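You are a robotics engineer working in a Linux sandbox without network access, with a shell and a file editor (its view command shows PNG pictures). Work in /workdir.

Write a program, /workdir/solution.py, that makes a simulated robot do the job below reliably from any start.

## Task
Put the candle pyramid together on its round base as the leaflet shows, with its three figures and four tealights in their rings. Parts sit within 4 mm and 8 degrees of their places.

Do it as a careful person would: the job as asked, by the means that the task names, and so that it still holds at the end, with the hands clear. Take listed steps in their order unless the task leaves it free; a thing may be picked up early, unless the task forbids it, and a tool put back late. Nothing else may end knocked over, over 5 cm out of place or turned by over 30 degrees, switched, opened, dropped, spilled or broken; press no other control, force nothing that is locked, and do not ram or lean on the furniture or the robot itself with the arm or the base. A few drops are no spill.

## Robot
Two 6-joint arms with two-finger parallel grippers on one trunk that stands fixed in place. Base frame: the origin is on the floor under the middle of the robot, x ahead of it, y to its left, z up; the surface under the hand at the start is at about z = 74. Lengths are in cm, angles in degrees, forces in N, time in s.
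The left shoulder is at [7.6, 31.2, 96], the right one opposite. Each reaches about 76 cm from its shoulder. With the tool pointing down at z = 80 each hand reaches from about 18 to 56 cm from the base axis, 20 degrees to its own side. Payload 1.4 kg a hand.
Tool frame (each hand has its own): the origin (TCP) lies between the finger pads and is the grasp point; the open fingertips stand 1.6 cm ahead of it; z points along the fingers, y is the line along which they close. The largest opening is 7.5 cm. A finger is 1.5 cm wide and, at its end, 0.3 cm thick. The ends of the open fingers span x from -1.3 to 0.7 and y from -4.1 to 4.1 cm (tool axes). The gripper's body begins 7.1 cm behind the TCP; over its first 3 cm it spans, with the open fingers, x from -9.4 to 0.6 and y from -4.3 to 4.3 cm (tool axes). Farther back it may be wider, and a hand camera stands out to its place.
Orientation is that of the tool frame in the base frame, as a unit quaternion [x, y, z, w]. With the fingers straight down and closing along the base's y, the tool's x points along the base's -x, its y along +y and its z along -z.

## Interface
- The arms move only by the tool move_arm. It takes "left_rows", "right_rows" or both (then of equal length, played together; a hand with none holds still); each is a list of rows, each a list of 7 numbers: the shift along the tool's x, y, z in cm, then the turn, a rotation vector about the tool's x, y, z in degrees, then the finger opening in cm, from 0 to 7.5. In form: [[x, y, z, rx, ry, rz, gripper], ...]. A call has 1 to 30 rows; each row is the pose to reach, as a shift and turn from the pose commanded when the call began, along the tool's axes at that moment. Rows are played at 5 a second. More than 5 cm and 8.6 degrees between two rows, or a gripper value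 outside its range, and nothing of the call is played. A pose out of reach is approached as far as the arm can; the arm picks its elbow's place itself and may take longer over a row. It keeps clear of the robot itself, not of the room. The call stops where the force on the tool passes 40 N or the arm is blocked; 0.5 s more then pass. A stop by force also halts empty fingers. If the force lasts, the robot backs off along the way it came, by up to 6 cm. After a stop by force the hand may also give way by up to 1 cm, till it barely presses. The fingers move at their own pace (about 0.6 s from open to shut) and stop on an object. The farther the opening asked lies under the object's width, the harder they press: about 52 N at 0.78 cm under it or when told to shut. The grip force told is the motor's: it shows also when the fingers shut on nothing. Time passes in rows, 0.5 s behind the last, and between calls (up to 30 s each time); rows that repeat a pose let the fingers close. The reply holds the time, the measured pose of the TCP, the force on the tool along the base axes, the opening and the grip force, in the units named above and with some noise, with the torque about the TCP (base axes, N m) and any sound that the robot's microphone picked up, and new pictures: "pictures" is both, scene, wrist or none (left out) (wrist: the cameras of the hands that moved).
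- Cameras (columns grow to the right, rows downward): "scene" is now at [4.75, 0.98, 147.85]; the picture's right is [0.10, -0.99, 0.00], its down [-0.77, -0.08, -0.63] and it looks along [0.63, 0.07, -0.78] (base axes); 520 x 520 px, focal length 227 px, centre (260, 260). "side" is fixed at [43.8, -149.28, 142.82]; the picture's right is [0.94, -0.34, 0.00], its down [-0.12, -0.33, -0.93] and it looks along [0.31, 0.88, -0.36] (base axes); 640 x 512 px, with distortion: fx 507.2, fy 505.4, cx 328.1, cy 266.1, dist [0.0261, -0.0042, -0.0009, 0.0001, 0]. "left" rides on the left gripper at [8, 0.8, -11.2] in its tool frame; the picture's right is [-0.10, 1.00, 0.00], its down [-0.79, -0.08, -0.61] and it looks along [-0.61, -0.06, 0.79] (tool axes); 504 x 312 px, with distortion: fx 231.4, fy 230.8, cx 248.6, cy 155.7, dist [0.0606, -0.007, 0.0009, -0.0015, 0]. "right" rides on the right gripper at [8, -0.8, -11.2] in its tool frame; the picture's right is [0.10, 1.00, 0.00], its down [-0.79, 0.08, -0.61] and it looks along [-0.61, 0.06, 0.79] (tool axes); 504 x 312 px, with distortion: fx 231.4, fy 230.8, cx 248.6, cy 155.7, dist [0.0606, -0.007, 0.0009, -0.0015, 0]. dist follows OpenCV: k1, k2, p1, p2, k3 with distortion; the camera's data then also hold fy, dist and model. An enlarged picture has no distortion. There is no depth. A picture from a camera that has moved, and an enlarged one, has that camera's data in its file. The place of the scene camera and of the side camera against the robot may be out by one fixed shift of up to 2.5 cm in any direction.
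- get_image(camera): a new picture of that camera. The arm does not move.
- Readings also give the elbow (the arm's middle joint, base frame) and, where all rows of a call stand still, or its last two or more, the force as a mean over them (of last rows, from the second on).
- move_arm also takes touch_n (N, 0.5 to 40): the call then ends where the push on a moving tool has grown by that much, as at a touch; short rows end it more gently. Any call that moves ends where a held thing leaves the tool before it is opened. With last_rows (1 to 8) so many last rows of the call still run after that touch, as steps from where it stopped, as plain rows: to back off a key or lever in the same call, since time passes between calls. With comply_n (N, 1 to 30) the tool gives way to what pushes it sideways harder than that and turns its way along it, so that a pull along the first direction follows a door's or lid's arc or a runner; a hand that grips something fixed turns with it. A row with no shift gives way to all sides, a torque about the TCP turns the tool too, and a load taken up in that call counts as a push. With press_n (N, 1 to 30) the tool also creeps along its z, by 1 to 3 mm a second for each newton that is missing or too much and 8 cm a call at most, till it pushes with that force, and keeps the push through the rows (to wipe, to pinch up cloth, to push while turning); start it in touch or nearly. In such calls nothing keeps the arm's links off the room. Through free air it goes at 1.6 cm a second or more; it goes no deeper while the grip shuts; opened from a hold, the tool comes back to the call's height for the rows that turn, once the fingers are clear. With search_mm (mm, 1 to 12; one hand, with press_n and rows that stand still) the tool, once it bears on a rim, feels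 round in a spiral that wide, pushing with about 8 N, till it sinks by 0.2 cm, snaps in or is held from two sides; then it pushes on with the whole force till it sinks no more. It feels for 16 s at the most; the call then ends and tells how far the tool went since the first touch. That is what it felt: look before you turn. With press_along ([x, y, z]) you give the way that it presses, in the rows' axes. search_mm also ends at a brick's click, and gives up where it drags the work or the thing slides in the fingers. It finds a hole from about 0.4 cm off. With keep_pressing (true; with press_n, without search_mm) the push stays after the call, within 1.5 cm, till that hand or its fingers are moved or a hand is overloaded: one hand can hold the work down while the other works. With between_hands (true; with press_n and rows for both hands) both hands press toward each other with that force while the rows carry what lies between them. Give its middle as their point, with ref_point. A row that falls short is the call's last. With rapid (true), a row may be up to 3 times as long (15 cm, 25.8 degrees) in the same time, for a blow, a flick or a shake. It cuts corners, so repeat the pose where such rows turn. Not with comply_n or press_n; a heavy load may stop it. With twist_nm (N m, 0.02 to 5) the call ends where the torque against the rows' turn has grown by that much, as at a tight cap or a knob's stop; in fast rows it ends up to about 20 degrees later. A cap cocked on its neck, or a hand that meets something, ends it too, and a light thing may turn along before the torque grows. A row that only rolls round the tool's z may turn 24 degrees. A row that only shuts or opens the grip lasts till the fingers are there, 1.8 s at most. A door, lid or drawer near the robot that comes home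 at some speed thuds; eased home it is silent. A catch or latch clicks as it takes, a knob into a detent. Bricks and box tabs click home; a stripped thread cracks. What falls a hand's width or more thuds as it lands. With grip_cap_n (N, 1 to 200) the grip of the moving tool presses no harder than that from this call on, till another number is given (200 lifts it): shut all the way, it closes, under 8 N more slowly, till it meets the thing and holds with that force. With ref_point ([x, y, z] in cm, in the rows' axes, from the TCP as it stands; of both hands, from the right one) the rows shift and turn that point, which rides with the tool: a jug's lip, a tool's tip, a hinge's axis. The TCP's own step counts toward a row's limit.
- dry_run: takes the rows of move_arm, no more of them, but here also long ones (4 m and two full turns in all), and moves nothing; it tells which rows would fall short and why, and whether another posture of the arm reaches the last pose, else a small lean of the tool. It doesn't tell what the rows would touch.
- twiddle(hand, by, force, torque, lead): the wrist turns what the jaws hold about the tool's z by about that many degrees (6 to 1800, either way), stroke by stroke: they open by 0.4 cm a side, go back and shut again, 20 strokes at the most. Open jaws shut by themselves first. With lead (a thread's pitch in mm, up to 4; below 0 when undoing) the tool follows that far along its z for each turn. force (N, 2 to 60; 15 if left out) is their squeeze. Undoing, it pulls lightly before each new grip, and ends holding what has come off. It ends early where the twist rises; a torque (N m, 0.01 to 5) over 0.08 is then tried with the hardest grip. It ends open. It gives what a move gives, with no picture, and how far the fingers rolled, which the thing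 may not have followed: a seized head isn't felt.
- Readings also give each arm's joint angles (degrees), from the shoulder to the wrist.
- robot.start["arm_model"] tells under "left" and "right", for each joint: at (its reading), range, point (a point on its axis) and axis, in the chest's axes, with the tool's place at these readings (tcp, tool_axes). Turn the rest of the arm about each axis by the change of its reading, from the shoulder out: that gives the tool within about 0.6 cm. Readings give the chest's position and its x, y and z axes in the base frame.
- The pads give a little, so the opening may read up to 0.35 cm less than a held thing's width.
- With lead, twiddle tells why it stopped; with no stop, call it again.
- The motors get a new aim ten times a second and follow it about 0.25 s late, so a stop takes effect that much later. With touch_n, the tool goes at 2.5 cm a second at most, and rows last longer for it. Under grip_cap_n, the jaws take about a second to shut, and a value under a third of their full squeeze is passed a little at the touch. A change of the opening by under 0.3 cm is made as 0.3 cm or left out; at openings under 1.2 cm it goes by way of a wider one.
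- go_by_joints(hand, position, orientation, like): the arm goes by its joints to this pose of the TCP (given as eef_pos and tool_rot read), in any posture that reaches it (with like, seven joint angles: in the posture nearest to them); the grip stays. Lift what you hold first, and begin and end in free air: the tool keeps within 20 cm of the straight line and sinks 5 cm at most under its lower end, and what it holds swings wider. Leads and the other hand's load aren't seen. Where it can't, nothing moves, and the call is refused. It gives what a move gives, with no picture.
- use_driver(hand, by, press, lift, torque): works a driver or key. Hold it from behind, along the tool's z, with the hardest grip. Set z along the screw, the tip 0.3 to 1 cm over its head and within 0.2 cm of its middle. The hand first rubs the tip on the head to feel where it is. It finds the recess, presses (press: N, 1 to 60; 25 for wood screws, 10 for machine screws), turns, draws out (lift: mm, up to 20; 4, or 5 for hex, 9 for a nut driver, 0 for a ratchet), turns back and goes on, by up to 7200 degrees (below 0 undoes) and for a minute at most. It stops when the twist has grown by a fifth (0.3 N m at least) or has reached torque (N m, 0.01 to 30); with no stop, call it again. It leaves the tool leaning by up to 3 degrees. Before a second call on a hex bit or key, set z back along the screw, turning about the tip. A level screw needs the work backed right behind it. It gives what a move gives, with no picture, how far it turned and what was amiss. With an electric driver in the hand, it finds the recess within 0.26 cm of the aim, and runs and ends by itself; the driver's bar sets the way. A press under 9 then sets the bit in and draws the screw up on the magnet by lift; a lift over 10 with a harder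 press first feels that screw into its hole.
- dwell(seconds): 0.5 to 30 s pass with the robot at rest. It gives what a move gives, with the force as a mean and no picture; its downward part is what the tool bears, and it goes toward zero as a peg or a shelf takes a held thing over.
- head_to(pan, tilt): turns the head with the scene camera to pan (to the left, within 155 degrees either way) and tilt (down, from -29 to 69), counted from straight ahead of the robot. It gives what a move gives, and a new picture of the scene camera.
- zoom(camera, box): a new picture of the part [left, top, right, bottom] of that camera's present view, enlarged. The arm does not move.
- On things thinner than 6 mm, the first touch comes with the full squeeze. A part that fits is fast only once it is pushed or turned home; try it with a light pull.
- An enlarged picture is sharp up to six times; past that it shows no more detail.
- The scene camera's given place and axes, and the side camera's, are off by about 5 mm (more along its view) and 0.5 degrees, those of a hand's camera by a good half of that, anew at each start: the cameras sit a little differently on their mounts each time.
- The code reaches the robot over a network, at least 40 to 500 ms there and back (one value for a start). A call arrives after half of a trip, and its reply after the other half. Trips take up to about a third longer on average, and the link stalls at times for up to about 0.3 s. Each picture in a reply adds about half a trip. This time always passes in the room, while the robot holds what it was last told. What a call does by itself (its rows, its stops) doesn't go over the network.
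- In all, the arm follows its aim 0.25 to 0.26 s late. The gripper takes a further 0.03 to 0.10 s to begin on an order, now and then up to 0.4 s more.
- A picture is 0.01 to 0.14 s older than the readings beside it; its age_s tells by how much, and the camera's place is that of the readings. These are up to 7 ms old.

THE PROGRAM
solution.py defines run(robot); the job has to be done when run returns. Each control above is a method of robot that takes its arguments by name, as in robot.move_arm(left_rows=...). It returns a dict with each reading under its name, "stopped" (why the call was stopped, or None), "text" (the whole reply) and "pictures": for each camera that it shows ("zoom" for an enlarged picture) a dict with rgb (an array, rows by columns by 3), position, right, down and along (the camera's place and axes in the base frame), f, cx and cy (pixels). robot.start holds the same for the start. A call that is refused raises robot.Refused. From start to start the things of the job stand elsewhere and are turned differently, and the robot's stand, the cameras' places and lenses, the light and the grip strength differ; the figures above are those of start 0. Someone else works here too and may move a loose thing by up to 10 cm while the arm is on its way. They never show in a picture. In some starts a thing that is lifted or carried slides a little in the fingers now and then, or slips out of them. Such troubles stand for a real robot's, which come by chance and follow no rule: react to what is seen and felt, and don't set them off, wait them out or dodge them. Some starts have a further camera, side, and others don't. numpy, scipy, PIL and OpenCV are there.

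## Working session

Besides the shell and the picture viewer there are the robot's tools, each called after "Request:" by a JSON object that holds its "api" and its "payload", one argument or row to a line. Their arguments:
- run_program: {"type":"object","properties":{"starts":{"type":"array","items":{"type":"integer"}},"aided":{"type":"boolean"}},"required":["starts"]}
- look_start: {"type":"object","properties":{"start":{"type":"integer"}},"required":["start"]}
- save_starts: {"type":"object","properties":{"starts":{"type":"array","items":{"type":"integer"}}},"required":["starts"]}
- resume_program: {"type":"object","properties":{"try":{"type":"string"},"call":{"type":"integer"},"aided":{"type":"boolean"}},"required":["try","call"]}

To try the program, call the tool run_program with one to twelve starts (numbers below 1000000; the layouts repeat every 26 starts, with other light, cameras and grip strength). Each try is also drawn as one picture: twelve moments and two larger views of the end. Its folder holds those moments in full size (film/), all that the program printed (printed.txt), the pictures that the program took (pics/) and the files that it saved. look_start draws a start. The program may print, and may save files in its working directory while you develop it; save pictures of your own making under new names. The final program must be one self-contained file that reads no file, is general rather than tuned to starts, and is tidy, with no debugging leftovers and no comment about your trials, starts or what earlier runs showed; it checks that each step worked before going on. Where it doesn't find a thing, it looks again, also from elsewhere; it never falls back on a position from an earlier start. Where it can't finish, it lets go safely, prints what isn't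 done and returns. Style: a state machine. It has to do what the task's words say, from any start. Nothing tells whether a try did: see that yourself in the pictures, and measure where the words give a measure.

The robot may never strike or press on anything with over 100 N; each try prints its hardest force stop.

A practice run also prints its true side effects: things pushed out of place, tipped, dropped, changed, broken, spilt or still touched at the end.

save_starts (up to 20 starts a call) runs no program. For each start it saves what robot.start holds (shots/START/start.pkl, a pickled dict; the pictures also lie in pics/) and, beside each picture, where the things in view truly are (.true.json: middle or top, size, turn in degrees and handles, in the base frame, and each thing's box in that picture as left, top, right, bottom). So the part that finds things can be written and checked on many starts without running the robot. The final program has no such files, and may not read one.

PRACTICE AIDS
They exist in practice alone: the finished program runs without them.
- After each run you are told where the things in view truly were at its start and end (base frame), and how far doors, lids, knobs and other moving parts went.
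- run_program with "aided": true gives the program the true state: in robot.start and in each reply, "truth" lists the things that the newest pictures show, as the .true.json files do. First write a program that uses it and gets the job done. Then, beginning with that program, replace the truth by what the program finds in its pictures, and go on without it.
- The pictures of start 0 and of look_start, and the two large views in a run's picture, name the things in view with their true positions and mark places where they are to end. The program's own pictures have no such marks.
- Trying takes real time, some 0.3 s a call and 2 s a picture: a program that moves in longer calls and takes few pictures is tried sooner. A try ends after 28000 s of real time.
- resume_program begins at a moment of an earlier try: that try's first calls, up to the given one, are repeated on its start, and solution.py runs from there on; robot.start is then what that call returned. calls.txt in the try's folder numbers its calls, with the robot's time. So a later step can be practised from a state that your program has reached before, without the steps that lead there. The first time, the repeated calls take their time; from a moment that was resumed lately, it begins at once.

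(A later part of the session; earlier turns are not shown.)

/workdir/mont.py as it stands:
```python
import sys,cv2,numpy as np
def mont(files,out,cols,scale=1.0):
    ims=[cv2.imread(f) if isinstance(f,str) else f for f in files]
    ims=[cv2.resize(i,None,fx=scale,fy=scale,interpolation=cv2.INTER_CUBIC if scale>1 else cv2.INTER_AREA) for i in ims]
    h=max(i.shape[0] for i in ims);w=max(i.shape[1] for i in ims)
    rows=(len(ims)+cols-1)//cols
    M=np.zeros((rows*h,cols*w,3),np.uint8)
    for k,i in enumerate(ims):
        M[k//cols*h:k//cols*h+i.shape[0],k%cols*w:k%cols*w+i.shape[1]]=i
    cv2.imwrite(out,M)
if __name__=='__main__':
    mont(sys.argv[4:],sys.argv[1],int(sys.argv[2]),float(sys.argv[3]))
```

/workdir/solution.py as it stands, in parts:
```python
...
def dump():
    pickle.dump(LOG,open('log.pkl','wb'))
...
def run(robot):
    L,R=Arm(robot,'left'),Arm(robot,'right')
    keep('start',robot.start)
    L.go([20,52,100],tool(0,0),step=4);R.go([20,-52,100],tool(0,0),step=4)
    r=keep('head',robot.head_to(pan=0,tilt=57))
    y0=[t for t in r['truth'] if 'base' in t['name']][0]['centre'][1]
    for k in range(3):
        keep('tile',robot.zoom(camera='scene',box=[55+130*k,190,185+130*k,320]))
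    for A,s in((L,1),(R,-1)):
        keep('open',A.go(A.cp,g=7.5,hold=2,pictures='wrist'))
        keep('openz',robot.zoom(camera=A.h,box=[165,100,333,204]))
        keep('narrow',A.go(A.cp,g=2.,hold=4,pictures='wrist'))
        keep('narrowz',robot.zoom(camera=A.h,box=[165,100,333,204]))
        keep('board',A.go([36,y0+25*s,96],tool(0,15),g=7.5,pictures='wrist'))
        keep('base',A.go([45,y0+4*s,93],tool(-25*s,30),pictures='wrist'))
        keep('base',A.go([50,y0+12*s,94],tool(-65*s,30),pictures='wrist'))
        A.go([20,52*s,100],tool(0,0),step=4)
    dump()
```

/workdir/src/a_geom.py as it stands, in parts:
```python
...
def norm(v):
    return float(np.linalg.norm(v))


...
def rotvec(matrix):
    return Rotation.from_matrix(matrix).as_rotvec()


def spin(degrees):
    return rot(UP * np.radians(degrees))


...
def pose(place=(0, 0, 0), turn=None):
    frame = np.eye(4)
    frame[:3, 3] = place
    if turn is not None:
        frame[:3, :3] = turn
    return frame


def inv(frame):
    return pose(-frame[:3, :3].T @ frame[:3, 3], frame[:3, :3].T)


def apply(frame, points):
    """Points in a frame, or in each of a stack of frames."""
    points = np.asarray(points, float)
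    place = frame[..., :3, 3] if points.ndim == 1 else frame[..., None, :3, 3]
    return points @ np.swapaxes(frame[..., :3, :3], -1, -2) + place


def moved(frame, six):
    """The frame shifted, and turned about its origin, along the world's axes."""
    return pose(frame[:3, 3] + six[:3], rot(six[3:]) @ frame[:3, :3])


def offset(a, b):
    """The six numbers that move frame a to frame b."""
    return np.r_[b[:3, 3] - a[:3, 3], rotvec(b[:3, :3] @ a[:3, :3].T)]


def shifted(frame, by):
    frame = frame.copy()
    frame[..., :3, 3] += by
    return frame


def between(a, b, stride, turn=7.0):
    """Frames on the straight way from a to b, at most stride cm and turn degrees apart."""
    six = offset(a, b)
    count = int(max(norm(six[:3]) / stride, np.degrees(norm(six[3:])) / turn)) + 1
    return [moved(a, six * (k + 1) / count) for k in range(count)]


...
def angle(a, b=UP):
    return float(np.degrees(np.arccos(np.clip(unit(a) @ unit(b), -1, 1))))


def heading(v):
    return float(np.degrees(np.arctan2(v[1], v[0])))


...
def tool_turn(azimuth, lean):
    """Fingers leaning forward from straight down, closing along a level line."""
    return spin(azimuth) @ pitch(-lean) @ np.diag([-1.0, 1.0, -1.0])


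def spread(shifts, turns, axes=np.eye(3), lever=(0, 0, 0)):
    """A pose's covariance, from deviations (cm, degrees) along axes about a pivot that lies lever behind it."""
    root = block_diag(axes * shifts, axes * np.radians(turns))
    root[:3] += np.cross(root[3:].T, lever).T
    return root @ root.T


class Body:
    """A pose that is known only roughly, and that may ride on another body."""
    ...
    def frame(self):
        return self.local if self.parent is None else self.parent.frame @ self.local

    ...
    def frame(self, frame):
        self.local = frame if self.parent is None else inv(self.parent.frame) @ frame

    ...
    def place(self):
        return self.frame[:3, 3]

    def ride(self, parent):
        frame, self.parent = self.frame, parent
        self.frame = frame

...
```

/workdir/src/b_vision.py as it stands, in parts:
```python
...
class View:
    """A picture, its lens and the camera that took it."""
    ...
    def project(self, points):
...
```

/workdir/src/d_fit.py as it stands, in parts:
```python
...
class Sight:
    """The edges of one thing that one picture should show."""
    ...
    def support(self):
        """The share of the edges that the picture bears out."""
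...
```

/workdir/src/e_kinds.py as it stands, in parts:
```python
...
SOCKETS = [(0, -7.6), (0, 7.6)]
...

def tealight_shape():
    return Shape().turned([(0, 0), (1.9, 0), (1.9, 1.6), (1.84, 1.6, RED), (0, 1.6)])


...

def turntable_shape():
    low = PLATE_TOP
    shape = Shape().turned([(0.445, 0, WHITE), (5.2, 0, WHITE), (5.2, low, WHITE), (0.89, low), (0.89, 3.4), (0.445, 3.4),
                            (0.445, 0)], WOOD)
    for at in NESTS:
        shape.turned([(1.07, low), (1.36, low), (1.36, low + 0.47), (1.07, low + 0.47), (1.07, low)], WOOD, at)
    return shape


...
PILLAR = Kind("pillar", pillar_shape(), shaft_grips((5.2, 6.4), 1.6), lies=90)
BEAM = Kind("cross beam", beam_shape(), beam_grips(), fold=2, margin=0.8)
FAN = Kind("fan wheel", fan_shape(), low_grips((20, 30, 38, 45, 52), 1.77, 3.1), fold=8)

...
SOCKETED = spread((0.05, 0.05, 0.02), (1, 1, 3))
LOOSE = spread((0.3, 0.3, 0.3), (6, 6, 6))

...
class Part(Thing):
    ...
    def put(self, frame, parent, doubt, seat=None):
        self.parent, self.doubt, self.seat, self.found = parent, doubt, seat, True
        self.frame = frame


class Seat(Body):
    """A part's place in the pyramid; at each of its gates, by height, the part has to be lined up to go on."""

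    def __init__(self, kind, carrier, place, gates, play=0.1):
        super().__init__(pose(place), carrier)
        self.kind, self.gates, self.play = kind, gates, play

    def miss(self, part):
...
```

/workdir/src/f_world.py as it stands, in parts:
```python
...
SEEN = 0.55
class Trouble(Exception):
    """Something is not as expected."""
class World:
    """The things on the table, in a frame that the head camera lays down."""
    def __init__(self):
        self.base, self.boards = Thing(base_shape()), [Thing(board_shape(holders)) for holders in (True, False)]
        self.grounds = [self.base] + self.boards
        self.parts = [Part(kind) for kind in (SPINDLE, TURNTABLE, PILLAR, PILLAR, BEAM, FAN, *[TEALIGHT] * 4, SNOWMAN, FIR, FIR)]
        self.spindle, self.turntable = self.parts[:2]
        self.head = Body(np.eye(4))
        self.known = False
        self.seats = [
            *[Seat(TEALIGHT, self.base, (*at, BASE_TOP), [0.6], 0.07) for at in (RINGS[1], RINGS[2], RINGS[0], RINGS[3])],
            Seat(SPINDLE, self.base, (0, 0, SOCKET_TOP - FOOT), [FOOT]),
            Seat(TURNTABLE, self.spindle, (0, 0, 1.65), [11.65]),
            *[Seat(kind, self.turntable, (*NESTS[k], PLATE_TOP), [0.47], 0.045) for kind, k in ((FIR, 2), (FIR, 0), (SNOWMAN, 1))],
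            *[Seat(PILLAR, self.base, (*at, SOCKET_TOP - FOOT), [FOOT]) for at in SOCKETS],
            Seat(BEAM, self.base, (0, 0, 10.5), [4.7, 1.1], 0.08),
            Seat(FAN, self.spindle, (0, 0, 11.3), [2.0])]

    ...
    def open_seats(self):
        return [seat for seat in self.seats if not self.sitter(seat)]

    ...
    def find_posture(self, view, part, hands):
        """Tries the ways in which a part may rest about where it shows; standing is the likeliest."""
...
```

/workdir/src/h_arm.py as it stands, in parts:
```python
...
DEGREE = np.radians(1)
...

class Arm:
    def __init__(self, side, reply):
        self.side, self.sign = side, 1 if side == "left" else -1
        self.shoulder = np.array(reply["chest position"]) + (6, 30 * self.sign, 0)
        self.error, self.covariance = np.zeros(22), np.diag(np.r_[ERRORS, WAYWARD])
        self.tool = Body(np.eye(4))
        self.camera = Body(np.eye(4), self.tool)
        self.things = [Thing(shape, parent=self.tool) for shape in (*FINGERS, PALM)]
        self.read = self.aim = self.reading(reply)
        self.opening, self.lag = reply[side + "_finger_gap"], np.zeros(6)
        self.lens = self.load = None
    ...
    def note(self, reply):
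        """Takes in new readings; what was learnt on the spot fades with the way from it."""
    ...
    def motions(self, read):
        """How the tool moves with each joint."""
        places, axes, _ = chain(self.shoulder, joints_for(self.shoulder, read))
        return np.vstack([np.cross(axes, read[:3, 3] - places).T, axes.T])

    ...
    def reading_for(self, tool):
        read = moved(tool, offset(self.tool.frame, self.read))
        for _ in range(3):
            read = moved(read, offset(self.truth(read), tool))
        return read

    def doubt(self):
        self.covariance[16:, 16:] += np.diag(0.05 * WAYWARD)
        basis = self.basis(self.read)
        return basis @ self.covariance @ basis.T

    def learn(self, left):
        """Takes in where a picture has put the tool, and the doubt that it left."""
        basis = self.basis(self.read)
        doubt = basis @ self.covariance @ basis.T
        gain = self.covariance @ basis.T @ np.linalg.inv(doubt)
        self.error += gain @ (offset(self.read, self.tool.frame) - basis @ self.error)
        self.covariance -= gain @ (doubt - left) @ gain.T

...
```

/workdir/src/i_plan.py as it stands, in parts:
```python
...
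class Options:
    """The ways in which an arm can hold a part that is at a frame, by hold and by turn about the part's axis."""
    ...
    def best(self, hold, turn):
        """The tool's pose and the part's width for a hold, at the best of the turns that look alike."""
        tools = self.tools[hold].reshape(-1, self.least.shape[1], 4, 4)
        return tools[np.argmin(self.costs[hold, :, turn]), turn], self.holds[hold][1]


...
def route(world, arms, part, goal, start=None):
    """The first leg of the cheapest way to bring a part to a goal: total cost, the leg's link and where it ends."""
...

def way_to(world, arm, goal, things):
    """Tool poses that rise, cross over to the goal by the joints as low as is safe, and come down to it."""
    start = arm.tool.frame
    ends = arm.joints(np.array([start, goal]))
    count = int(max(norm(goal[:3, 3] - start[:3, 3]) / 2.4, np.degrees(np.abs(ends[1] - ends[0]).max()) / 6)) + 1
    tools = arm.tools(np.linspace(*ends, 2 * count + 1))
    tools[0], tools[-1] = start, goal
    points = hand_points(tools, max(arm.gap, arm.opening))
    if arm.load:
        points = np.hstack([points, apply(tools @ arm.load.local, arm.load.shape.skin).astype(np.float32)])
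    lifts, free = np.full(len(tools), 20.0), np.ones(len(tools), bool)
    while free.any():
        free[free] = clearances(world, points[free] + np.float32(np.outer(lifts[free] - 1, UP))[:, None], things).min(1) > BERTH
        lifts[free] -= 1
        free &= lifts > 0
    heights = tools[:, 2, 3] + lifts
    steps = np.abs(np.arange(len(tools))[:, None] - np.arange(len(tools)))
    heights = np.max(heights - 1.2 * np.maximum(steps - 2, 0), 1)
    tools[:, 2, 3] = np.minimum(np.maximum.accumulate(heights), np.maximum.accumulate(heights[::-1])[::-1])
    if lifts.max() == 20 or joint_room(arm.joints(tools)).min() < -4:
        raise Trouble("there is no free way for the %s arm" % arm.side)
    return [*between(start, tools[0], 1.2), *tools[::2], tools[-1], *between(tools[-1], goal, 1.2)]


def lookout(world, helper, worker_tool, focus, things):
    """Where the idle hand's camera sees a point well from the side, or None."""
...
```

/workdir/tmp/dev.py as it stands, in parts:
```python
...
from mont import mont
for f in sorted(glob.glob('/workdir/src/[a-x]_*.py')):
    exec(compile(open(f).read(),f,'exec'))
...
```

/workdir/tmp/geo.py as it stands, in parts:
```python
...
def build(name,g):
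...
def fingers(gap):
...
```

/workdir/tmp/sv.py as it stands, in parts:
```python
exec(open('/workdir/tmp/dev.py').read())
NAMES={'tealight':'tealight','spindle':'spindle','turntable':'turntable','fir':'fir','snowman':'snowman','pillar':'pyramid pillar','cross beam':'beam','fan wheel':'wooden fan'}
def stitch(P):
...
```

```bash
cd /workdir && python - <<'E'
def sub(f,a,b):
    s=open(f).read();assert s.count(a)==1,(f,a,s.count(a));open(f,'w').write(s.replace(a,b))
sub('src/i_plan.py','''def way_to(world, arm, goal, things):
    """Tool poses that rise, cross over to the goal by the joints as low as is safe, and come down to it."""''','''def way_over(world, arm, goal, things):
    """Tool poses that rise and cross by the joints, as low as is safe, to a place right over the goal."""''')
sub('src/i_plan.py','''    return [*between(start, tools[0], 1.2), *tools[::2], tools[-1], *between(tools[-1], goal, 1.2)]''','''    return [*between(start, tools[0], 1.2), *tools[::2]]''')
sub('src/e_kinds.py','''    def __init__(self, kind, carrier, place, gates, play=0.1):
        super().__init__(pose(place), carrier)
        self.kind, self.gates, self.play = kind, gates, play
''','''    def __init__(self, kind, carrier, place, gates, play=0.1, mouths=((0, 0),)):
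        super().__init__(pose(place), carrier)
        self.kind, self.gates, self.play = kind, gates, play
        self.mouths = np.pad(np.array(mouths, float), ((0, 0), (0, 1)))
''')
sub('src/f_world.py','[4.7, 1.1], 0.08)','[4.7, 1.1], 0.08, SOCKETS)')
sub('src/e_kinds.py','''LOOSE = spread''','''SPINNING = spread((0.05, 0.05, 0.02), (0.6, 0.6, 8))
LOOSE = spread''')
E
cat > src/j_rig.py <<'E'


# ---------------------------------------------------------------- the robot

class Rig:
    """Moves the arms, takes the pictures and keeps the world up to date."""

    def __init__(self, robot):
        self.robot, self.world = robot, World()
        self.arms = [Arm(side, robot.start) for side in ("left", "right")]

    def other(self, arm):
        return self.arms[1 - self.arms.index(arm)]

    def hands(self):
        return [thing for arm in self.arms for thing in arm.things]

    def obstacles(self, arm):
        return self.world.things(arm.load) + self.other(arm).things

    # ------------------------------------------------------------ moving

    def play(self, arm, aims, **options):
        """Commands poses one after the other, and checks that nothing stopped the arm or left its fingers."""
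        steps = []
        for aim in aims:
            steps += between(steps[-1] if steps else arm.aim, aim, 4.5, 8)
        for first in range(0, len(steps), 30):
            ways = inv(arm.aim) @ np.array(steps[first:first + 30])
            rows = [[*way[:3, 3].tolist(), *np.degrees(rotvec(way[:3, :3])).tolist(), float(arm.opening)] for way in ways]
            reply = self.robot.move_arm(**{arm.side + "_rows": rows}, **options)
            for each in self.arms:
                each.note(reply)
            arm.aim = arm.read if reply["stopped"] else arm.aim @ ways[-1]
            if arm.load and abs(arm.gap - arm.width) > 0.7 * arm.width:
                lost, arm.load = arm.load, None
                lost.found = False
                lost.ride(None)
                raise Trouble("the %s slipped out of the fingers" % lost.kind.name)
            if reply["stopped"]:
                raise Trouble("the %s arm was stopped: %s" % (arm.side, reply["stopped"]))

    def follow(self, arm, tools, sinking=False):
        lag = arm.lag * (1, 1, sinking, 1, 1, 1)
        self.play(arm, [moved(arm.reading_for(tool), -lag) for tool in tools])

    def go_over(self, arm, goal):
        self.follow(arm, way_over(self.world, arm, goal, self.obstacles(arm)))

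    def go_to(self, arm, goal):
        way = way_over(self.world, arm, goal, self.obstacles(arm))
        self.follow(arm, way + between(way[-1], goal, 2))

    def sink(self, arm, goal, stride=0.5):
        self.follow(arm, between(arm.tool.frame, goal, stride) + [goal], sinking=True)

    def settle(self, arm, goal, points, play, swing_back=True):
        """Brings the tool to a goal till points that ride on it are within play of their places.

        The joints stick, so the goal is always come at from the same side, and aimed beyond by the lag last seen.
        """
        wanted, local = arm.reading_for(goal), apply(inv(arm.tool.frame), points)
        back = swing_back * (arm.motions(wanted) @ np.radians([-0.55, 0, 0, 0, 1.0, -0.8]) + (0, 0, 0.8, 0, 0, 0))
        for attempt in range(12):
            aim = moved(wanted, -arm.lag)
            self.play(arm, [moved(aim, share * back) for share in (1, 1, 1, 0.5, 0, 0)])
            arm.lag = np.clip(arm.lag + offset(wanted, arm.read) * (0.5 if attempt else 0.8), -MOST_LAG, MOST_LAG)
            miss = apply(arm.read, local) - apply(wanted, local)
            if np.linalg.norm(miss * (1, 1, play / 0.3), axis=1).max() < play * (0.8 + attempt / 8):
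                return

    def wiggle(self, arm, size):
        """Circles round the present aim, ever less widely."""
        turns = np.radians(np.arange(20) * 72)
        radii = size * np.minimum(1, np.linspace(2, 0, len(turns)))
        self.play(arm, [shifted(arm.aim, (r * np.cos(a), r * np.sin(a), 0)) for r, a in zip(radii, turns)])

    def grip(self, arm, opening, **options):
        arm.opening = opening
        self.play(arm, [arm.aim] * (3 if opening else 7), **options)

    def park(self, arm):
        spot = pose((20, 50 * arm.sign, 100), tool_turn(0, 0))
        if norm(arm.read[:3, 3] - spot[:3, 3]) > 6:
            self.go_to(arm, spot)

    # ------------------------------------------------------------ looking

    def overview(self, pan=0, tilt=57):
        """Three enlarged pictures of the head camera, joined into one of the whole table."""
        self.robot.head_to(pan=pan, tilt=tilt)
        tiles = [self.robot.zoom(camera="scene", box=[left, 190, left + 130, 320])["pictures"]["zoom"] for left in (55, 185, 315)]
        left, middle, right = (np.float32(tile["rgb"]) for tile in tiles)
        left *= np.median(middle[:, :3]) / np.median(left[:, -3:])
        right *= np.median(middle[:, -3:]) / np.median(right[:, :3])
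        return {**tiles[0], "rgb": np.hstack([left, middle, right])}

    def view(self, arm):
        arm.lens = View(self.robot.get_image(camera=arm.side)["pictures"][arm.side], arm.camera)
        return arm.lens

    def close_up(self, arm, focus, radius):
        """An enlarged picture of a hand's camera that shows radius cm round a point."""
        size = arm.lens.size
        half = size / 2 * np.clip(2 * radius * arm.lens.focal[0] / norm(focus - arm.camera.place) / size[1], 0.2, 1)
        middle = np.clip(arm.lens.project(focus), half, size - half)
        box = np.rint(np.r_[middle - half, middle + half]).astype(int).tolist()
        return View(self.robot.zoom(camera=arm.side, box=box)["pictures"]["zoom"], arm.camera)

    def measure(self, views, doubts=None):
        """Fits the hands and all things in view to their pictures; tells for each thing how well it fits."""
        world = self.world
        arms = [arm for arm in self.arms if any(view.camera is arm.camera for view in views)]
        sights = [Sight(view, thing, world.things() + self.hands(), 400) for view in views for thing in world.things()]
        sights = [sight for sight in sights if sight.weight.sum() > 8]
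        if not sights:
            raise Trouble("nothing known is in view")
        tools = {arm.tool: arm.doubt() for arm in arms}
        things = {thing: thing.doubt for thing in world.things() if any(sight.thing is thing for sight in sights)}
        left = fit(sights, {**tools, **things, **(doubts or {})})
        for arm in arms:
            arm.learn(left[arm.tool])
        return {thing: np.average([s.support() for s in sights if s.thing is thing],
                                  weights=[s.weight.sum() + 1e-6 for s in sights if s.thing is thing]) for thing in things}

    def calibrate(self, arm):
        """Finds the camera's true place on the hand by the fingertips, seen against the bare table."""
        arm.camera.local = inv(arm.read) @ self.view(arm).read
        told = arm.camera.local
        view = self.close_up(arm, apply(arm.tool.frame, (0, 0, 1)), 3.2)
        sights = [Sight(view, finger) for finger in arm.things[:2]]
        fit(sights, {arm.camera: spread((0.25,) * 3, (0.05,) * 3)}, (5, 3, 1.8, 1.2, 0.8))
        if min(sight.support() for sight in sights) < SEEN:
            arm.camera.local = told
E
python - <<'E'
f='/workdir/src/h_arm.py';s=open(f).read()
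s=s.replace('''

class Arm:''','''MOST_LAG = np.r_[[1.2] * 3, [3 * DEGREE] * 3]


class Arm:''');open(f,'w').write(s)
E
cat > src/k_job.py <<'E'


# ---------------------------------------------------------------- the job, as a state machine

HOVER, PRESS = 0.4, 0.3
MOST_TROUBLES, MOST_TRIES = 14, 8


class Job:
    """Each state is a method that does one step, checks it and returns the next state."""

    def __init__(self, robot):
        self.refused = robot.Refused
        self.rig = Rig(robot)
        self.world = self.rig.world
        self.arm = self.helper = self.part = self.seat = self.hold = self.turn = None
        self.width = self.gate = self.tries = self.troubles = 0
        self.oriented = set()

    def run(self):
        state = self.prepare
        while state:
            try:
                state = state()
            except (Trouble, self.refused) as trouble:
                print("trouble:", trouble)
                self.troubles += 1
                state = self.recover if self.troubles <= MOST_TROUBLES else self.give_up if state != self.give_up else None
        for seat in self.world.open_seats():
            print("not done: a %s is not in its place" % seat.kind.name)

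    # ------------------------------------------------------------ finding out what to do

    def prepare(self):
        for arm in self.rig.arms:
            arm.opening = 7.5
            self.rig.play(arm, between(arm.aim, pose((19, 40 * arm.sign, 100), tool_turn(0, 0)), 3))
            self.rig.calibrate(arm)
            self.rig.play(arm, [pose((20, 50 * arm.sign, 100), tool_turn(0, 0))])
        return self.survey

    def survey(self):
        rig, world = self.rig, self.world
        for arm in rig.arms if world.known else ():
            rig.park(arm)
        world.survey(rig.overview(), rig.hands())
        if any(arm.load for arm in rig.arms):
            return self.carry
        return self.choose if world.open_seats() else None

    def orient(self):
        """Lets each hand's camera find out where its arm truly stands."""
        for arm, board in zip(self.rig.arms, self.world.boards):
            if arm not in self.oriented:
                self.rig.go_to(arm, pose((36, board.place[1], 97), tool_turn(0, 15)))
                if self.rig.measure([self.rig.view(arm)]).get(board, 0) < SEEN:
                    raise Trouble("the %s hand's camera does not see its board" % arm.side)
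                self.oriented.add(arm)
        return self.choose

    def choose(self):
        """Takes the next open seat, and the part and the hold that fill it most easily."""
        world = self.world
        if len(self.oriented) < 2:
            return self.orient
        if not world.open_seats():
            return self.survey
        seat = world.open_seats()[0]
        parts = [part for part in world.parts if part.kind is seat.kind and part.found and not part.seat]
        if not parts:
            raise Trouble("no %s is to be seen" % seat.kind.name)
        plans = {part: route(world, self.rig.arms, part, seat.frame) for part in parts}
        self.part = min(parts, key=lambda part: plans[part][0])
        self.adopt(plans[self.part])
        return self.approach

    def adopt(self, plan):
        cost, (_, options, hold, turn), stopover = plan
        if np.isinf(cost):
            raise Trouble("no hand can bring the %s to its place" % self.part.kind.name)
        tool, self.width = options.best(hold, turn)
        self.arm, self.hold = options.arm, Body(inv(self.part.frame) @ tool, self.part)
        self.seat = self.world.open_seats()[0]
        if stopover is not None:
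            self.seat = Seat(self.part.kind, Body(stopover), (0, 0, 0), [0], 0.5)

    # ------------------------------------------------------------ taking a part

    def approach(self):
        """Goes over the part and measures it from there."""
        rig, arm, part = self.rig, self.arm, self.part
        rig.park(rig.other(arm))
        arm.opening = self.width + part.kind.margin
        rig.go_over(arm, shifted(self.hold.frame, 3 * UP))
        view = rig.view(arm)
        if rig.measure([view]).get(part, 0) < SEEN and not self.world.find_posture(view, part, rig.hands()):
            part.found = False
            raise Trouble("the %s is not where it was" % part.kind.name)
        return self.grasp

    def grasp(self):
        rig, arm, part = self.rig, self.arm, self.part
        rig.sink(arm, shifted(self.hold.frame, 2 * UP), 1.0)
        rig.settle(arm, shifted(self.hold.frame, UP), arm.tool.place[None], 0.25)
        if rig.measure([rig.view(arm)]).get(part, 0) < SEEN:
            raise Trouble("the %s is not between the fingers" % part.kind.name)
        rig.settle(arm, shifted(self.hold.frame, 0.8 * UP), arm.tool.place[None], 0.13)
        rig.sink(arm, self.hold.frame)
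        rig.grip(arm, 0, grip_cap_n=part.kind.squeeze)
        if abs(arm.gap + 0.1 - self.width) > 0.35:
            rig.grip(arm, self.width + part.kind.margin)
            raise Trouble("the fingers missed the %s" % part.kind.name)
        part.put(part.frame, arm.tool, LOOSE)
        part.local = shifted(part.local, (0, -apply(part.local, self.hold.local[:3, 3])[1], 0))
        arm.load, arm.width = part, arm.gap
        return self.carry

    # ------------------------------------------------------------ putting it in

    def tool_at(self, height):
        """The tool's pose that holds the part so far over its seat."""
        return shifted(self.seat.frame, height * self.seat.frame[:3, 2]) @ self.turn @ inv(self.part.local)

    def height(self):
        return apply(inv(self.seat.frame), self.part.place)[2]

    def carry(self):
        rig, arm, part, seat = self.rig, self.arm, self.part, self.seat
        options = Options(self.world, arm, part, seat.frame, [(inv(part.local), self.width, 0)])
        if np.isinf(options.least[0, 0]):
            raise Trouble("the %s cannot be put in as it is held" % part.kind.name)
        self.turn = inv(seat.frame) @ options.best(0, 0)[0] @ part.local
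        self.gate, self.tries = seat.gates[0], 0
        rig.go_over(arm, self.tool_at(self.gate + 1.5))
        return self.take_bearings

    def take_bearings(self):
        """Brings the other hand's camera to watch from the side, and lets both cameras find the seat."""
        rig, arm = self.rig, self.arm
        self.helper = rig.other(arm)
        spot = lookout(self.world, self.helper, self.tool_at(self.gate + HOVER), self.focus(), self.world.things(self.part))
        if spot is None:
            raise Trouble("no place to watch from")
        self.helper.opening = 7.5
        rig.go_to(self.helper, spot)
        self.watch([rig.view(arm), rig.view(self.helper)])
        rig.sink(arm, self.tool_at(self.gate + 1.3), 1.0)
        return self.line_up

    def focus(self):
        return apply(self.seat.frame, (0, 0, self.gate))

    def watch(self, views=None):
        """Measures the part against its seat with both cameras."""
        part, arm = self.part, self.arm
        radius = 1.8 + np.abs(part.shape.skin[:, :2]).max()
        views = views or [self.rig.close_up(each, self.focus() + UP, radius) for each in (arm, self.helper)]
        if arm.load:
            part.doubt = spread((0.25, 0.06, 0.25), (1.5, 4, 3), arm.tool.frame[:3, :3], part.place - arm.tool.place)
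        fits = self.rig.measure(views)
        for thing in (part, self.seat.parent):
            if fits.get(thing, 1) < SEEN - 0.1:
                raise Trouble("the %s does not show as expected at its place" % part.kind.name)

    def line_up(self):
        rig, arm, part, seat = self.rig, self.arm, self.part, self.seat
        for attempt in range(4):
            mouths = apply(part.frame, seat.mouths)
            rig.settle(arm, self.tool_at(self.gate + HOVER), mouths, seat.play, self.gate == seat.gates[0])
            self.watch()
            miss = apply(inv(seat.frame @ self.turn) @ part.frame, seat.mouths) - seat.mouths
            if np.linalg.norm(miss[:, :2], axis=1).max() < seat.play * (1.2 + attempt / 4) and seat.miss(part)[1] < 2:
                break
        return self.lower

    def lower(self):
        """Lowers the part through the gate, stage by stage, and checks that it goes along."""
        rig, arm = self.rig, self.arm
        following = [gate for gate in self.seat.gates if gate < self.gate]
        end = following[0] + 1.0 if following else -PRESS
        for height in [*np.arange(self.gate - 0.8, end + 0.6, -2.0), end]:
            rig.sink(arm, self.tool_at(height))
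            allowed = max(height + 0.5, 0.2)
            if self.height() > allowed:
                rig.wiggle(arm, 0.3)
            if self.height() > allowed:
                return self.back_off
        if following:
            self.gate = following[0]
            return self.line_up
        self.watch()
        shift, tilt = self.seat.miss(self.part)
        return self.release if shift < 0.25 and tilt < 6 else self.back_off

    def back_off(self):
        self.tries += 1
        if self.tries >= MOST_TRIES:
            raise Trouble("the %s does not go in" % self.part.kind.name)
        self.rig.follow(self.arm, between(self.arm.tool.frame, self.tool_at(self.gate + 1.2), 1.0))
        self.watch()
        return self.line_up

    def release(self):
        rig, arm, part, seat = self.rig, self.arm, self.part, self.seat
        arm.load = None
        part.put(part.frame, None, LOOSE)
        rig.grip(arm, self.width + part.kind.margin)
        rig.go_over(arm, arm.tool.frame)
        return self.verify

    def verify(self):
        part, seat = self.part, self.seat
        self.watch()
        shift, tilt = seat.miss(part)
        if shift < 0.25 and tilt < 5 and seat in self.world.seats:
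            part.put(part.frame, seat.parent, SPINNING if part.kind.fold > 2 else SOCKETED, seat)
        return self.choose

    # ------------------------------------------------------------ when something goes wrong

    def recover(self):
        return self.survey

    def give_up(self):
        for arm in self.rig.arms:
            self.rig.park(arm)


def run(robot):
    Job(robot).run()
E
cat > src/z_debug.py <<'E'


# ================================================================ DEBUG
import time as _time, pickle as _pickle, traceback as _tb, os as _os
np.set_printoptions(precision=2, suppress=True, linewidth=200)
_N = [0, 0]
_TRUTH = {}
_NAMES = {'tealight': 'tealight', 'spindle': 'spindle', 'turntable': 'turntable', 'fir': 'fir', 'snowman': 'snowman',
          'pillar': 'pyramid pillar', 'cross beam': 'beam', 'fan wheel': 'wooden fan'}
STOP_AFTER = __STOP__


class _Robot:
    def __init__(self, robot):
        self.r, self.start, self.Refused = robot, robot.start, robot.Refused

    def __getattr__(self, name):
        def call(**kw):
            _N[0] += 1
            reply = getattr(self.r, name)(**kw)
            _N[1] += len(reply.get('pictures', {}))
            for t in reply.get('truth', ()):
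                _TRUTH.setdefault(t['name'], [])
            if 'truth' in reply and reply.get('pictures'):
                self.truth = reply['truth']
            self.last = reply if 'clock' in reply else getattr(self, 'last', None)
            if reply.get('stopped'):
                print('   STOPPED', reply['text'][:300])
            for line in reply.get('text', '').split('\n'):
                if 'sound' in line.lower() or 'short' in line.lower():
                    print('   TEXT', line[:200])
            return reply
        return call


def _name(w, t):
    return t.kind.name[:4] if isinstance(t, Part) else 'base' if t is w.base else 'brd'


def _draw(view, sights):
    im = np.ascontiguousarray(np.clip(view.rgb, 0, 255).astype(np.uint8)[..., ::-1])
    for s in sights:
        if s.view is view and len(s.edges):
            s.support()
            for p, b in zip(s.pixels, s.borne):
                x, y = np.rint(p).astype(int)
                if 0 <= x < im.shape[1] and 0 <= y < im.shape[0]:
                    im[y, x] = (255, 255, 0) if b > .5 else (255, 0, 255)
    return im


_measure = Rig.measure
def _measure_d(self, views, *a, **k):
    w = self.world
    before = {t: t.local for t in w.things()}
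    tools = {arm: arm.tool.frame for arm in self.arms}
    try:
        _pickle.dump(_freeze(self, views), open('m%04d.pkl' % _N[0], 'wb'))
    except Exception as e:
        print('nofreeze', e)
    out = _measure(self, views, *a, **k)
    s = '    [%d] look ' % _N[0]
    for arm in self.arms:
        if any(v.camera is arm.camera for v in views):
            d = offset(tools[arm], arm.tool.frame)
            s += '%s %.2f/%.1f ' % (arm.side[0].upper(), norm(d[:3]), np.degrees(norm(d[3:])))
    s += ' '.join('%s %.2f(%.2f)' % (_name(w, t), v, norm(t.local[:3, 3] - before[t][:3, 3])) for t, v in out.items())
    print(s)
    sights = [Sight(v, t, w.things() + self.hands(), 400) for v in views for t in out]
    cv2.imwrite('m%04d.jpg' % _N[0], np.hstack([cv2.resize(_draw(v, sights), (504, 312)) for v in views]), [1, 92])
    return out
Rig.measure = _measure_d


def _freeze(rig, views):
    w = rig.world
    bodies = w.grounds + w.parts + [a.tool for a in rig.arms]
    idx = lambda b: bodies.index(b) if b in bodies else None
    return dict(things=[(t.local, idx(t.parent), t.doubt, getattr(t, 'found', True), w.seats.index(t.seat) if getattr(t, 'seat', None) in w.seats else None) for t in w.grounds + w.parts],
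                arms=[dict(error=a.error.copy(), covariance=a.covariance.copy(), read=a.read, aim=a.aim, gap=a.gap, opening=a.opening, lag=a.lag, width=a.width,
                           tool=a.tool.local, camera=a.camera.local, load=idx(a.load)) for a in rig.arms],
                head=w.head.frame,
                views=[dict(arm=[v.camera is a.camera for a in rig.arms].index(True), rgb=cv2.imencode('.png', np.clip(v.rgb + .5, 0, 255).astype(np.uint8))[1], focal=v.focal, centre=v.centre, dist=v.dist) for v in views])


_settle = Rig.settle
def _settle_d(self, arm, goal, points, play, *a, **k):
    n, local = _N[0], apply(inv(arm.tool.frame), points)
    _settle(self, arm, goal, points, play, *a, **k)
    print('    [%d] settle x%d miss %s lag %s' % (_N[0], _N[0] - n, (apply(arm.tool.frame, local) - apply(goal, local))[0], arm.lag * [1, 1, 1, 57, 57, 57]))
Rig.settle = _settle_d

_watch = Job.watch
def _watch_d(self, *a, **k):
    try:
        _watch(self, *a, **k)
    finally:
        d = offset(self.seat.frame @ self.turn, self.part.frame)
        s = '        part-seat %s tilt %s' % (d[:3], np.degrees(d[3:]).round(1))
        T = getattr(self.rig.robot, 'truth', None)
        if T:
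            b = [t for t in T if 'base' in t['name']]
            c = [t for t in T if _NAMES[self.part.kind.name] in t['name']]
            if b and c:
                mine = self.part.middle - self.world.base.middle
                t = min(c, key=lambda t: norm(np.array(t['centre']) - b[0]['centre'] - mine))
                s += ' | seen-true %s true tilt %s' % (mine - (np.array(t['centre']) - b[0]['centre']), t['tilt'])
        print(s)
Job.watch = _watch_d

_wiggle = Rig.wiggle
def _wiggle_d(self, *a, **k):
    print('    [%d] wiggle at height %.2f' % (_N[0], _JOB[0].height()))
    _wiggle(self, *a, **k)
    print('       -> %.2f' % _JOB[0].height())
Rig.wiggle = _wiggle_d
_JOB = []


def _wrap(name):
    f = getattr(Job, name)
    def g(self):
        extra = ''
        if name == 'approach':
            T = self.hold.frame
            h = heading(np.cross(T[:3, 1], UP))
            extra = '%s at %s tilt %.0f %s hold %.0f/%.0f %s' % (self.part.kind.name, self.part.place, angle(self.part.axis), self.arm.side, h, np.degrees(np.arctan2(T[:3, 2] @ spin(h)[:, 0], -T[2, 2])), '' if self.seat in self.world.seats else 'STOPOVER')
        if name == 'carry':
            extra = 'gap %.2f force %.0f' % (self.arm.gap, self.arm.force)
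        if name == 'choose' and len(self.world.open_seats()) <= 13 - STOP_AFTER and STOP_AFTER < 13:
            return None
        print('[%d] %.0fs cpu %.0f %s %s' % (_N[0], _time.time() - _T0[0], _time.process_time(), name.upper(), extra), flush=True)
        out = f(self)
        if name == 'survey':
            print('    base', self.world.base.place, ' '.join('%s%s' % (p.kind.name[:4], '*' if p.seat else '?' if not p.found else '(%.0f,%.0f,t%.0f)' % (*p.place[:2], angle(p.axis))) for p in self.world.parts))
        return out
    setattr(Job, name, g)
for _s in __STATES__:
    _wrap(_s)
_T0 = [0]


def run(robot):
    _T0[0] = _time.time()
    job = Job(_Robot(robot))
    _JOB.append(job)
    try:
        job.run()
    except Exception:
        print(_tb.format_exc()[-1500:])
    for _ in range(12):
        print()
    print('END calls %d pictures %d time %.0f cpu %.0f troubles %d open %d' % (*_N, _time.time() - _T0[0], _time.process_time(), job.troubles, len(job.world.open_seats())))
E
cat > build.py <<'E'
import glob,sys,re
src=''.join(open(f).read() for f in sorted(glob.glob('/workdir/src/[a-x]_*.py')))
if len(sys.argv)>1:
    job=open('/workdir/src/k_job.py').read()
    states=sorted((set(re.findall(r'(?:return|else|state =) self\.(\w+)\b(?![(.])',job))&set(re.findall(r'def (\w+)\(self\)',job))))
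    src+=open('/workdir/src/z_debug.py').read().replace('__STOP__',sys.argv[1]).replace('__STATES__',repr(states))
    if len(sys.argv)>2: src=src.replace('MOST_TROUBLES, MOST_TRIES = 14','MOST_TROUBLES, MOST_TRIES = '+sys.argv[2])
compile(src,'solution.py','exec')
open('/workdir/solution.py','w').write(src);print(len(src.split('\n')),'lines')
E
python build.py 2 1; grep -n "for _s in" solution.py
```

```text
1724 lines
1708:for _s in ['approach', 'back_off', 'carry', 'choose', 'give_up', 'grasp', 'line_up', 'lower', 'orient', 'prepare', 'recover', 'release', 'survey', 'take_bearings', 'verify']:
```

Request:
{"api": "run_program", "payload": {
  "starts": [26],
  "aided": true
}}

```text
start 26: the program ran to its end; ended at 118 s after 67 calls; force stops 0; side effects: cp light is still touched; picture: runs/009_start26/film.png
truly, at the start (base frame, cm): round pyramid base middle [51.5, 7.0, 75.5], turned -90.0 degrees; pyramid spindle middle [60.0, 24.0, 81.7], turned -90.0 degrees; turned pyramid pillar middle [54.0, 24.0, 79.9], turned -90.0 degrees; turned pyramid pillar middle [48.0, 24.0, 79.9], turned -90.0 degrees; red cross beam middle [66.3, 32.0, 76.2], turned -90.0 degrees; white pyramid turntable middle [55.7, 36.5, 76.7], turned -90.0 degrees; turned snowman figure middle [43.3, 34.5, 77.6], turned -90.0 degrees; turned fir figure middle [35.5, 39.4, 76.6], turned -69.0 degrees; turned fir figure middle [43.3, 29.0, 77.6], turned -90.0 degrees; wooden fan wheel middle [61.5, -25.6, 77.6], turned -56.0 degrees; red pyramid tealight middle [43.0, -10.8, 75.8], turned -90.0 degrees; red pyramid tealight middle [44.0, -20.0, 75.8], turned -2.0 degrees; red pyramid tealight middle [46.3, -32.2, 74.8], turned -40.0 degrees; red pyramid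 tealight middle [53.7, -10.5, 75.8], turned -90.0 degrees; fan wheel board middle [54.5, -18.0, 75.2], turned -90.0 degrees; pillar board middle [54.5, 32.0, 75.2], turned -90.0 degrees
truly, at the end (base frame, cm): round pyramid base middle [51.5, 7.0, 75.5], turned -90.0 degrees; pyramid spindle middle [60.0, 24.0, 81.7], turned -90.0 degrees; turned pyramid pillar middle [54.0, 24.0, 79.9], turned -90.0 degrees; turned pyramid pillar middle [48.0, 24.0, 79.9], turned -90.0 degrees; red cross beam middle [66.3, 32.0, 76.2], turned -90.0 degrees; white pyramid turntable middle [55.7, 36.5, 76.7], turned -90.0 degrees; turned snowman figure middle [43.3, 34.5, 77.6], turned -90.0 degrees; turned fir figure middle [35.5, 39.4, 76.6], turned -69.0 degrees; turned fir figure middle [43.3, 29.0, 77.6], turned -90.0 degrees; wooden fan wheel middle [61.5, -25.6, 77.6], turned -56.0 degrees; red pyramid tealight middle [57.0, 12.9, 79.5], turned -61.0 degrees; red pyramid tealight middle [44.0, -20.0, 75.8], turned -2.0 degrees; red pyramid tealight middle [46.3, -32.2, 74.8], turned -40.0 degrees; red pyramid tealight middle [53.7, -10.5, 75.8], turned -90.0 degrees; pillar board middle [54.5, 32.0, 75.2], turned -90.0 degrees; fan wheel board middle [54.5, -18.0, 75.2], turned -90.0 degrees
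2s cpu 25 BACK_OFF 
    [42] look L 0.07/0.2 R 0.01/0.1 base 0.64(0.03) brd 0.74(0.03) turn 0.84(0.02) pill 0.95(0.01) cros 0.79(0.06) teal 0.90(0.01)
        part-seat [-0.34  0.13  0.98] tilt [ 0.3  1.1 -0.4] | seen-true [-0.01  0.01  0.08] true tilt 1
[42] 85s cpu 25 LINE_UP 
    [45] settle x3 miss [ 0.03 -0.01  0.  ] lag [-0.23 -0.04  0.02  0.17  0.1   0.16]
    [47] look L 0.11/0.1 R 0.03/0.0 base 0.63(0.01) brd 0.74(0.01) turn 0.82(0.08) pill 0.96(0.01) cros 0.80(0.03) teal 0.89(0.02)
        part-seat [ 0.04 -0.04  1.1 ] tilt [-0.  -0.3  0. ] | seen-true [0.05 0.04 0.01] true tilt 1
[47] 92s cpu 26 LOWER 
    [48] wiggle at height 0.58
       -> 0.59
[49] 97s cpu 26 BACK_OFF 
    [52] look L 0.10/0.1 R 0.01/0.0 base 0.62(0.02) brd 0.75(0.03) turn 0.84(0.02) pill 0.96(0.01) cros 0.82(0.02) teal 0.90(0.01)
        part-seat [-0.21  0.1   0.89] tilt [-0.3  0.  -0.2] | seen-true [ 0.01 -0.01  0.09] true tilt 0
[52] 101s cpu 27 LINE_UP 
    [57] settle x5 miss [-0.06 -0.02 -0.13] lag [-0.06 -0.08  0.39  0.05 -0.15  0.21]
    [59] look L 0.09/0.0 R 0.02/0.0 base 0.64(0.01) brd 0.75(0.01) turn 0.81(0.07) pill 0.95(0.01) cros 0.80(0.05) teal 0.90(0.01)
        part-seat [-0.02 -0.05  0.95] tilt [ 0.3  0.  -0.1] | seen-true [-0.01  0.04  0.06] true tilt 1
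[59] 110s cpu 27 LOWER 
    [60] wiggle at height 0.28
       -> 0.27
[61] 116s cpu 27 BACK_OFF 
    [64] look L 0.08/0.1 R 0.02/0.0 base 0.63(0.08) brd 0.72(0.04) spin 0.64(0.05) turn 0.78(0.04) pill 0.95(0.02) cros 0.80(0.03) teal 0.85(0.03)
        part-seat [-0.36  0.11  2.93] tilt [ 0.2  1.1 -0.6] | seen-true [-0.03 -0.    0.03] true tilt 1
[64] 119s cpu 28 LINE_UP 
trouble: row 1 steps farther than a row can; nothing moved
[65] 119s cpu 28 RECOVER 
[65] 119s cpu 28 SURVEY 
trouble: 153.03062984274004 is not a number from -150 to 150
[66] 120s cpu 29 GIVE_UP 
trouble: 153.03062984274004 is not a number from -150 to 150
not done: a tealight is not in its place
not done: a tealight is not in its place
not done: a tealight is not in its place
not done: a tealight is not in its place
not done: a spindle is not in its place
not done: a turntable is not in its place
not done: a fir is not in its place
not done: a fir is not in its place
not done: a snowman is not in its place
not done: a pillar is not in its place
not done: a pillar is not in its place
not done: a cross beam is not in its place
not done: a fan wheel is not in its place












END calls 67 pictures 26 time 121 cpu 29 troubles 3 open 13
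```

```bash
cd /workdir && head -60 runs/009_start26/printed.txt; ls runs/009_start26; python mont.py tmp/a.png 1 1 runs/009_start26/m0047.jpg runs/009_start26/m0052.jpg runs/009_start26/m002[5-9].jpg
```

```text
[0] 0s cpu 1 PREPARE 
[8] 6s cpu 1 SURVEY 
    base [51.83  5.52 74.  ] spin(60,23,t0) turn(56,35,t0) pill(48,23,t0) pill(54,23,t0) cros(67,31,t0) fan (62,-27,t0) teal(43,-12,t0) teal(54,-12,t0) teal(44,-22,t0) teal(46,-34,t0) snow(44,33,t0) fir(44,28,t0) fir(36,38,t0)
[12] 23s cpu 16 CHOOSE 
[12] 23s cpu 16 ORIENT 
    [14] look L 1.37/1.7 base 0.82(0.05) brd 0.86(0.05) brd 0.83(0.10) spin 0.78(0.01) turn 0.83(0.02) pill 0.74(0.01) pill 0.77(0.01) cros 0.66(0.33) fan  0.81(0.04) teal 0.88(0.14) snow 0.62(0.06) fir 0.76(0.07)
    [16] look R 1.38/5.2 base 0.72(0.09) brd 0.80(0.07) brd 0.88(0.07) spin 0.80(0.01) turn 0.77(0.04) pill 0.84(0.02) cros 0.63(0.02) fan  0.90(0.08) teal 0.92(0.05) teal 0.87(0.09) teal 0.89(0.04) teal 0.90(0.03)
[16] 37s cpu 18 CHOOSE 
[16] 40s cpu 20 APPROACH tealight at [ 43.3  -12.36  75.  ] tilt 0 left hold -45/30 
    [19] look L 0.44/1.2 base 0.83(0.10) brd 0.90(0.08) fan  0.79(0.14) teal 0.96(0.04) teal 0.92(0.08) teal 0.75(0.17) teal 0.90(0.24)
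[19] 48s cpu 21 GRASP 
    [22] settle x2 miss [ 0.02 -0.09  0.24] lag [-0.2  -0.08  0.36  0.09 -0.03  0.09]
    [23] look L 0.03/0.2 base 0.85(0.08) brd 0.85(0.04) fan  0.75(0.14) teal 0.98(0.03) teal 0.92(0.02) teal 0.82(0.10) teal 0.76(0.11)
    [24] settle x1 miss [-0.   -0.01  0.12] lag [-0.2  -0.09  0.46  0.04 -0.28  0.02]
[26] 55s cpu 22 CARRY gap 3.67 force 14
[27] 58s cpu 22 TAKE_BEARINGS 
    [30] look L 0.24/0.2 R 0.41/2.7 base 0.66(0.05) brd 0.76(0.02) brd 0.83(0.01) spin 0.89(0.01) turn 0.75(0.13) pill 0.89(0.01) pill 0.89(0.01) cros 0.86(0.37) fan  0.78(0.25) teal 0.82(0.25) snow 0.74(0.11) fir 0.48(0.12) fir 0.61(0.14)
        part-seat [-0.34  0.11  2.81] tilt [-0.2  2.7  0.3] | seen-true [ 0.02 -0.01  0.01] true tilt 1
[31] 69s cpu 24 LINE_UP 
    [35] settle x4 miss [0.   0.04 0.03] lag [-0.17 -0.09  0.22  0.03 -0.01  0.1 ]
    [37] look L 0.07/0.2 R 0.03/0.1 base 0.63(0.01) brd 0.71(0.06) turn 0.80(0.04) pill 0.95(0.01) cros 0.82(0.10) teal 0.90(0.04)
        part-seat [-0.02  0.03  1.12] tilt [-0.5 -1.5 -0.2] | seen-true [-0.02  0.02  0.02] true tilt 2
[37] 77s cpu 25 LOWER 
    [38] wiggle at height 0.44
       -> 0.31
[39] 82s cpu 25 BACK_OFF 
    [42] look L 0.07/0.2 R 0.01/0.1 base 0.64(0.03) brd 0.74(0.03) turn 0.84(0.02) pill 0.95(0.01) cros 0.79(0.06) teal 0.90(0.01)
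        part-seat [-0.34  0.13  0.98] tilt [ 0.3  1.1 -0.4] | seen-true [-0.01  0.01  0.08] true tilt 1
[42] 85s cpu 25 LINE_UP 
    [45] settle x3 miss [ 0.03 -0.01  0.  ] lag [-0.23 -0.04  0.02  0.17  0.1   0.16]
    [47] look L 0.11/0.1 R 0.03/0.0 base 0.63(0.01) brd 0.74(0.01) turn 0.82(0.08) pill 0.96(0.01) cros 0.80(0.03) teal 0.89(0.02)
        part-seat [ 0.04 -0.04  1.1 ] tilt [-0.  -0.3  0. ] | seen-true [0.05 0.04 0.01] true tilt 1
[47] 92s cpu 26 LOWER 
    [48] wiggle at height 0.58
       -> 0.59
[49] 97s cpu 26 BACK_OFF 
    [52] look L 0.10/0.1 R 0.01/0.0 base 0.62(0.02) brd 0.75(0.03) turn 0.84(0.02) pill 0.96(0.01) cros 0.82(0.02) teal 0.90(0.01)
        part-seat [-0.21  0.1   0.89] tilt [-0.3  0.  -0.2] | seen-true [ 0.01 -0.01  0.09] true tilt 0
[52] 101s cpu 27 LINE_UP 
    [57] settle x5 miss [-0.06 -0.02 -0.13] lag [-0.06 -0.08  0.39  0.05 -0.15  0.21]
    [59] look L 0.09/0.0 R 0.02/0.0 base 0.64(0.01) brd 0.75(0.01) turn 0.81(0.07) pill 0.95(0.01) cros 0.80(0.05) teal 0.90(0.01)
        part-seat [-0.02 -0.05  0.95] tilt [ 0.3  0.  -0.1] | seen-true [-0.01  0.04  0.06] true tilt 1
[59] 110s cpu 27 LOWER 
    [60] wiggle at height 0.28
       -> 0.27
[61] 116s cpu 27 BACK_OFF 
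    [64] look L 0.08/0.1 R 0.02/0.0 base 0.63(0.08) brd 0.72(0.04) spin 0.64(0.05) turn 0.78(0.04) pill 0.95(0.02) cros 0.80(0.03) teal 0.85(0.03)
        part-seat [-0.36  0.11  2.93] tilt [ 0.2  1.1 -0.6] | seen-true [-0.03 -0.    0.03] true tilt 1
[64] 119s cpu 28 LINE_UP 
trouble: row 1 steps farther than a row can; nothing moved
[65] 119s cpu 28 RECOVER 
[65] 119s cpu 28 SURVEY 
trouble: 153.03062984274004 is not a number from -150 to 150
[66] 120s cpu 29 GIVE_UP 
trouble: 153.03062984274004 is not a number from -150 to 150
not done: a tealight is not in its place
not done: a tealight is not in its place
not done: a tealight is not in its place
not done: a tealight is not in its place
not done: a spindle is not in its place
calls.txt
film
film.png
m0014.jpg
m0014.pkl
m0016.jpg
m0016.pkl
m0019.jpg
m0019.pkl
m0023.jpg
m0023.pkl
m0030.jpg
m0030.pkl
m0037.jpg
m0037.pkl
m0042.jpg
m0042.pkl
m0047.jpg
m0047.pkl
m0052.jpg
m0052.pkl
m0059.jpg
m0059.pkl
m0064.jpg
m0064.pkl
pics
printed.txt
solution.py[ WARN:0@0.019] global loadsave.cpp:275 findDecoder imread_('runs/009_start26/m002[5-9].jpg'): can't open/read file: check file path/integrity
Traceback (most recent call last):
  File "/workdir/mont.py", line 12, in <module>
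    mont(sys.argv[4:],sys.argv[1],int(sys.argv[2]),float(sys.argv[3]))
    ~~~~^^^^^^^^^^^^^^^^^^^^^^^^^^^^^^^^^^^^^^^^^^^^^^^^^^^^^^^^^^^^^^
  File "/workdir/mont.py", line 4, in mont
    ims=[cv2.resize(i,None,fx=scale,fy=scale,interpolation=cv2.INTER_CUBIC if scale>1 else cv2.INTER_AREA) for i in ims]
         ~~~~~~~~~~^^^^^^^^^^^^^^^^^^^^^^^^^^^^^^^^^^^^^^^^^^^^^^^^^^^^^^^^^^^^^^^^^^^^^^^^^^^^^^^^^^^^^^^
cv2.error: OpenCV(4.12.0) /io/opencv/modules/imgproc/src/resize.cpp:4208: error: (-215:Assertion failed) !ssize.empty() in function 'resize'
```

```bash
cd /workdir && python - <<'E'
def sub(f,a,b):
    s=open(f).read();assert s.count(a)==1,(f,a,s.count(a));open(f,'w').write(s.replace(a,b))
sub('src/j_rig.py','''            ways = inv(arm.aim) @ np.array(steps[first:first + 30])
            rows = [[*way[:3, 3].tolist(), *np.degrees(rotvec(way[:3, :3])).tolist(), float(arm.opening)] for way in ways]
''','''            some = steps[first:first + 30]
            rows = [[*way[:3, 3].tolist(), *np.degrees(rotvec(way[:3, :3])).tolist(), float(arm.opening)]
                    for way in inv(arm.aim) @ np.array(some)]
''')
sub('src/j_rig.py','arm.aim @ ways[-1]','some[-1]')
sub('src/a_geom.py','''    return pose(-frame[:3, :3].T @ frame[:3, 3], frame[:3, :3].T)''','''    return np.linalg.inv(frame)''')
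E
python build.py 5 1;python mont.py tmp/a.png 1 1 runs/009_start26/m0030.jpg runs/009_start26/m0037.jpg
```

```text
1725 lines
```

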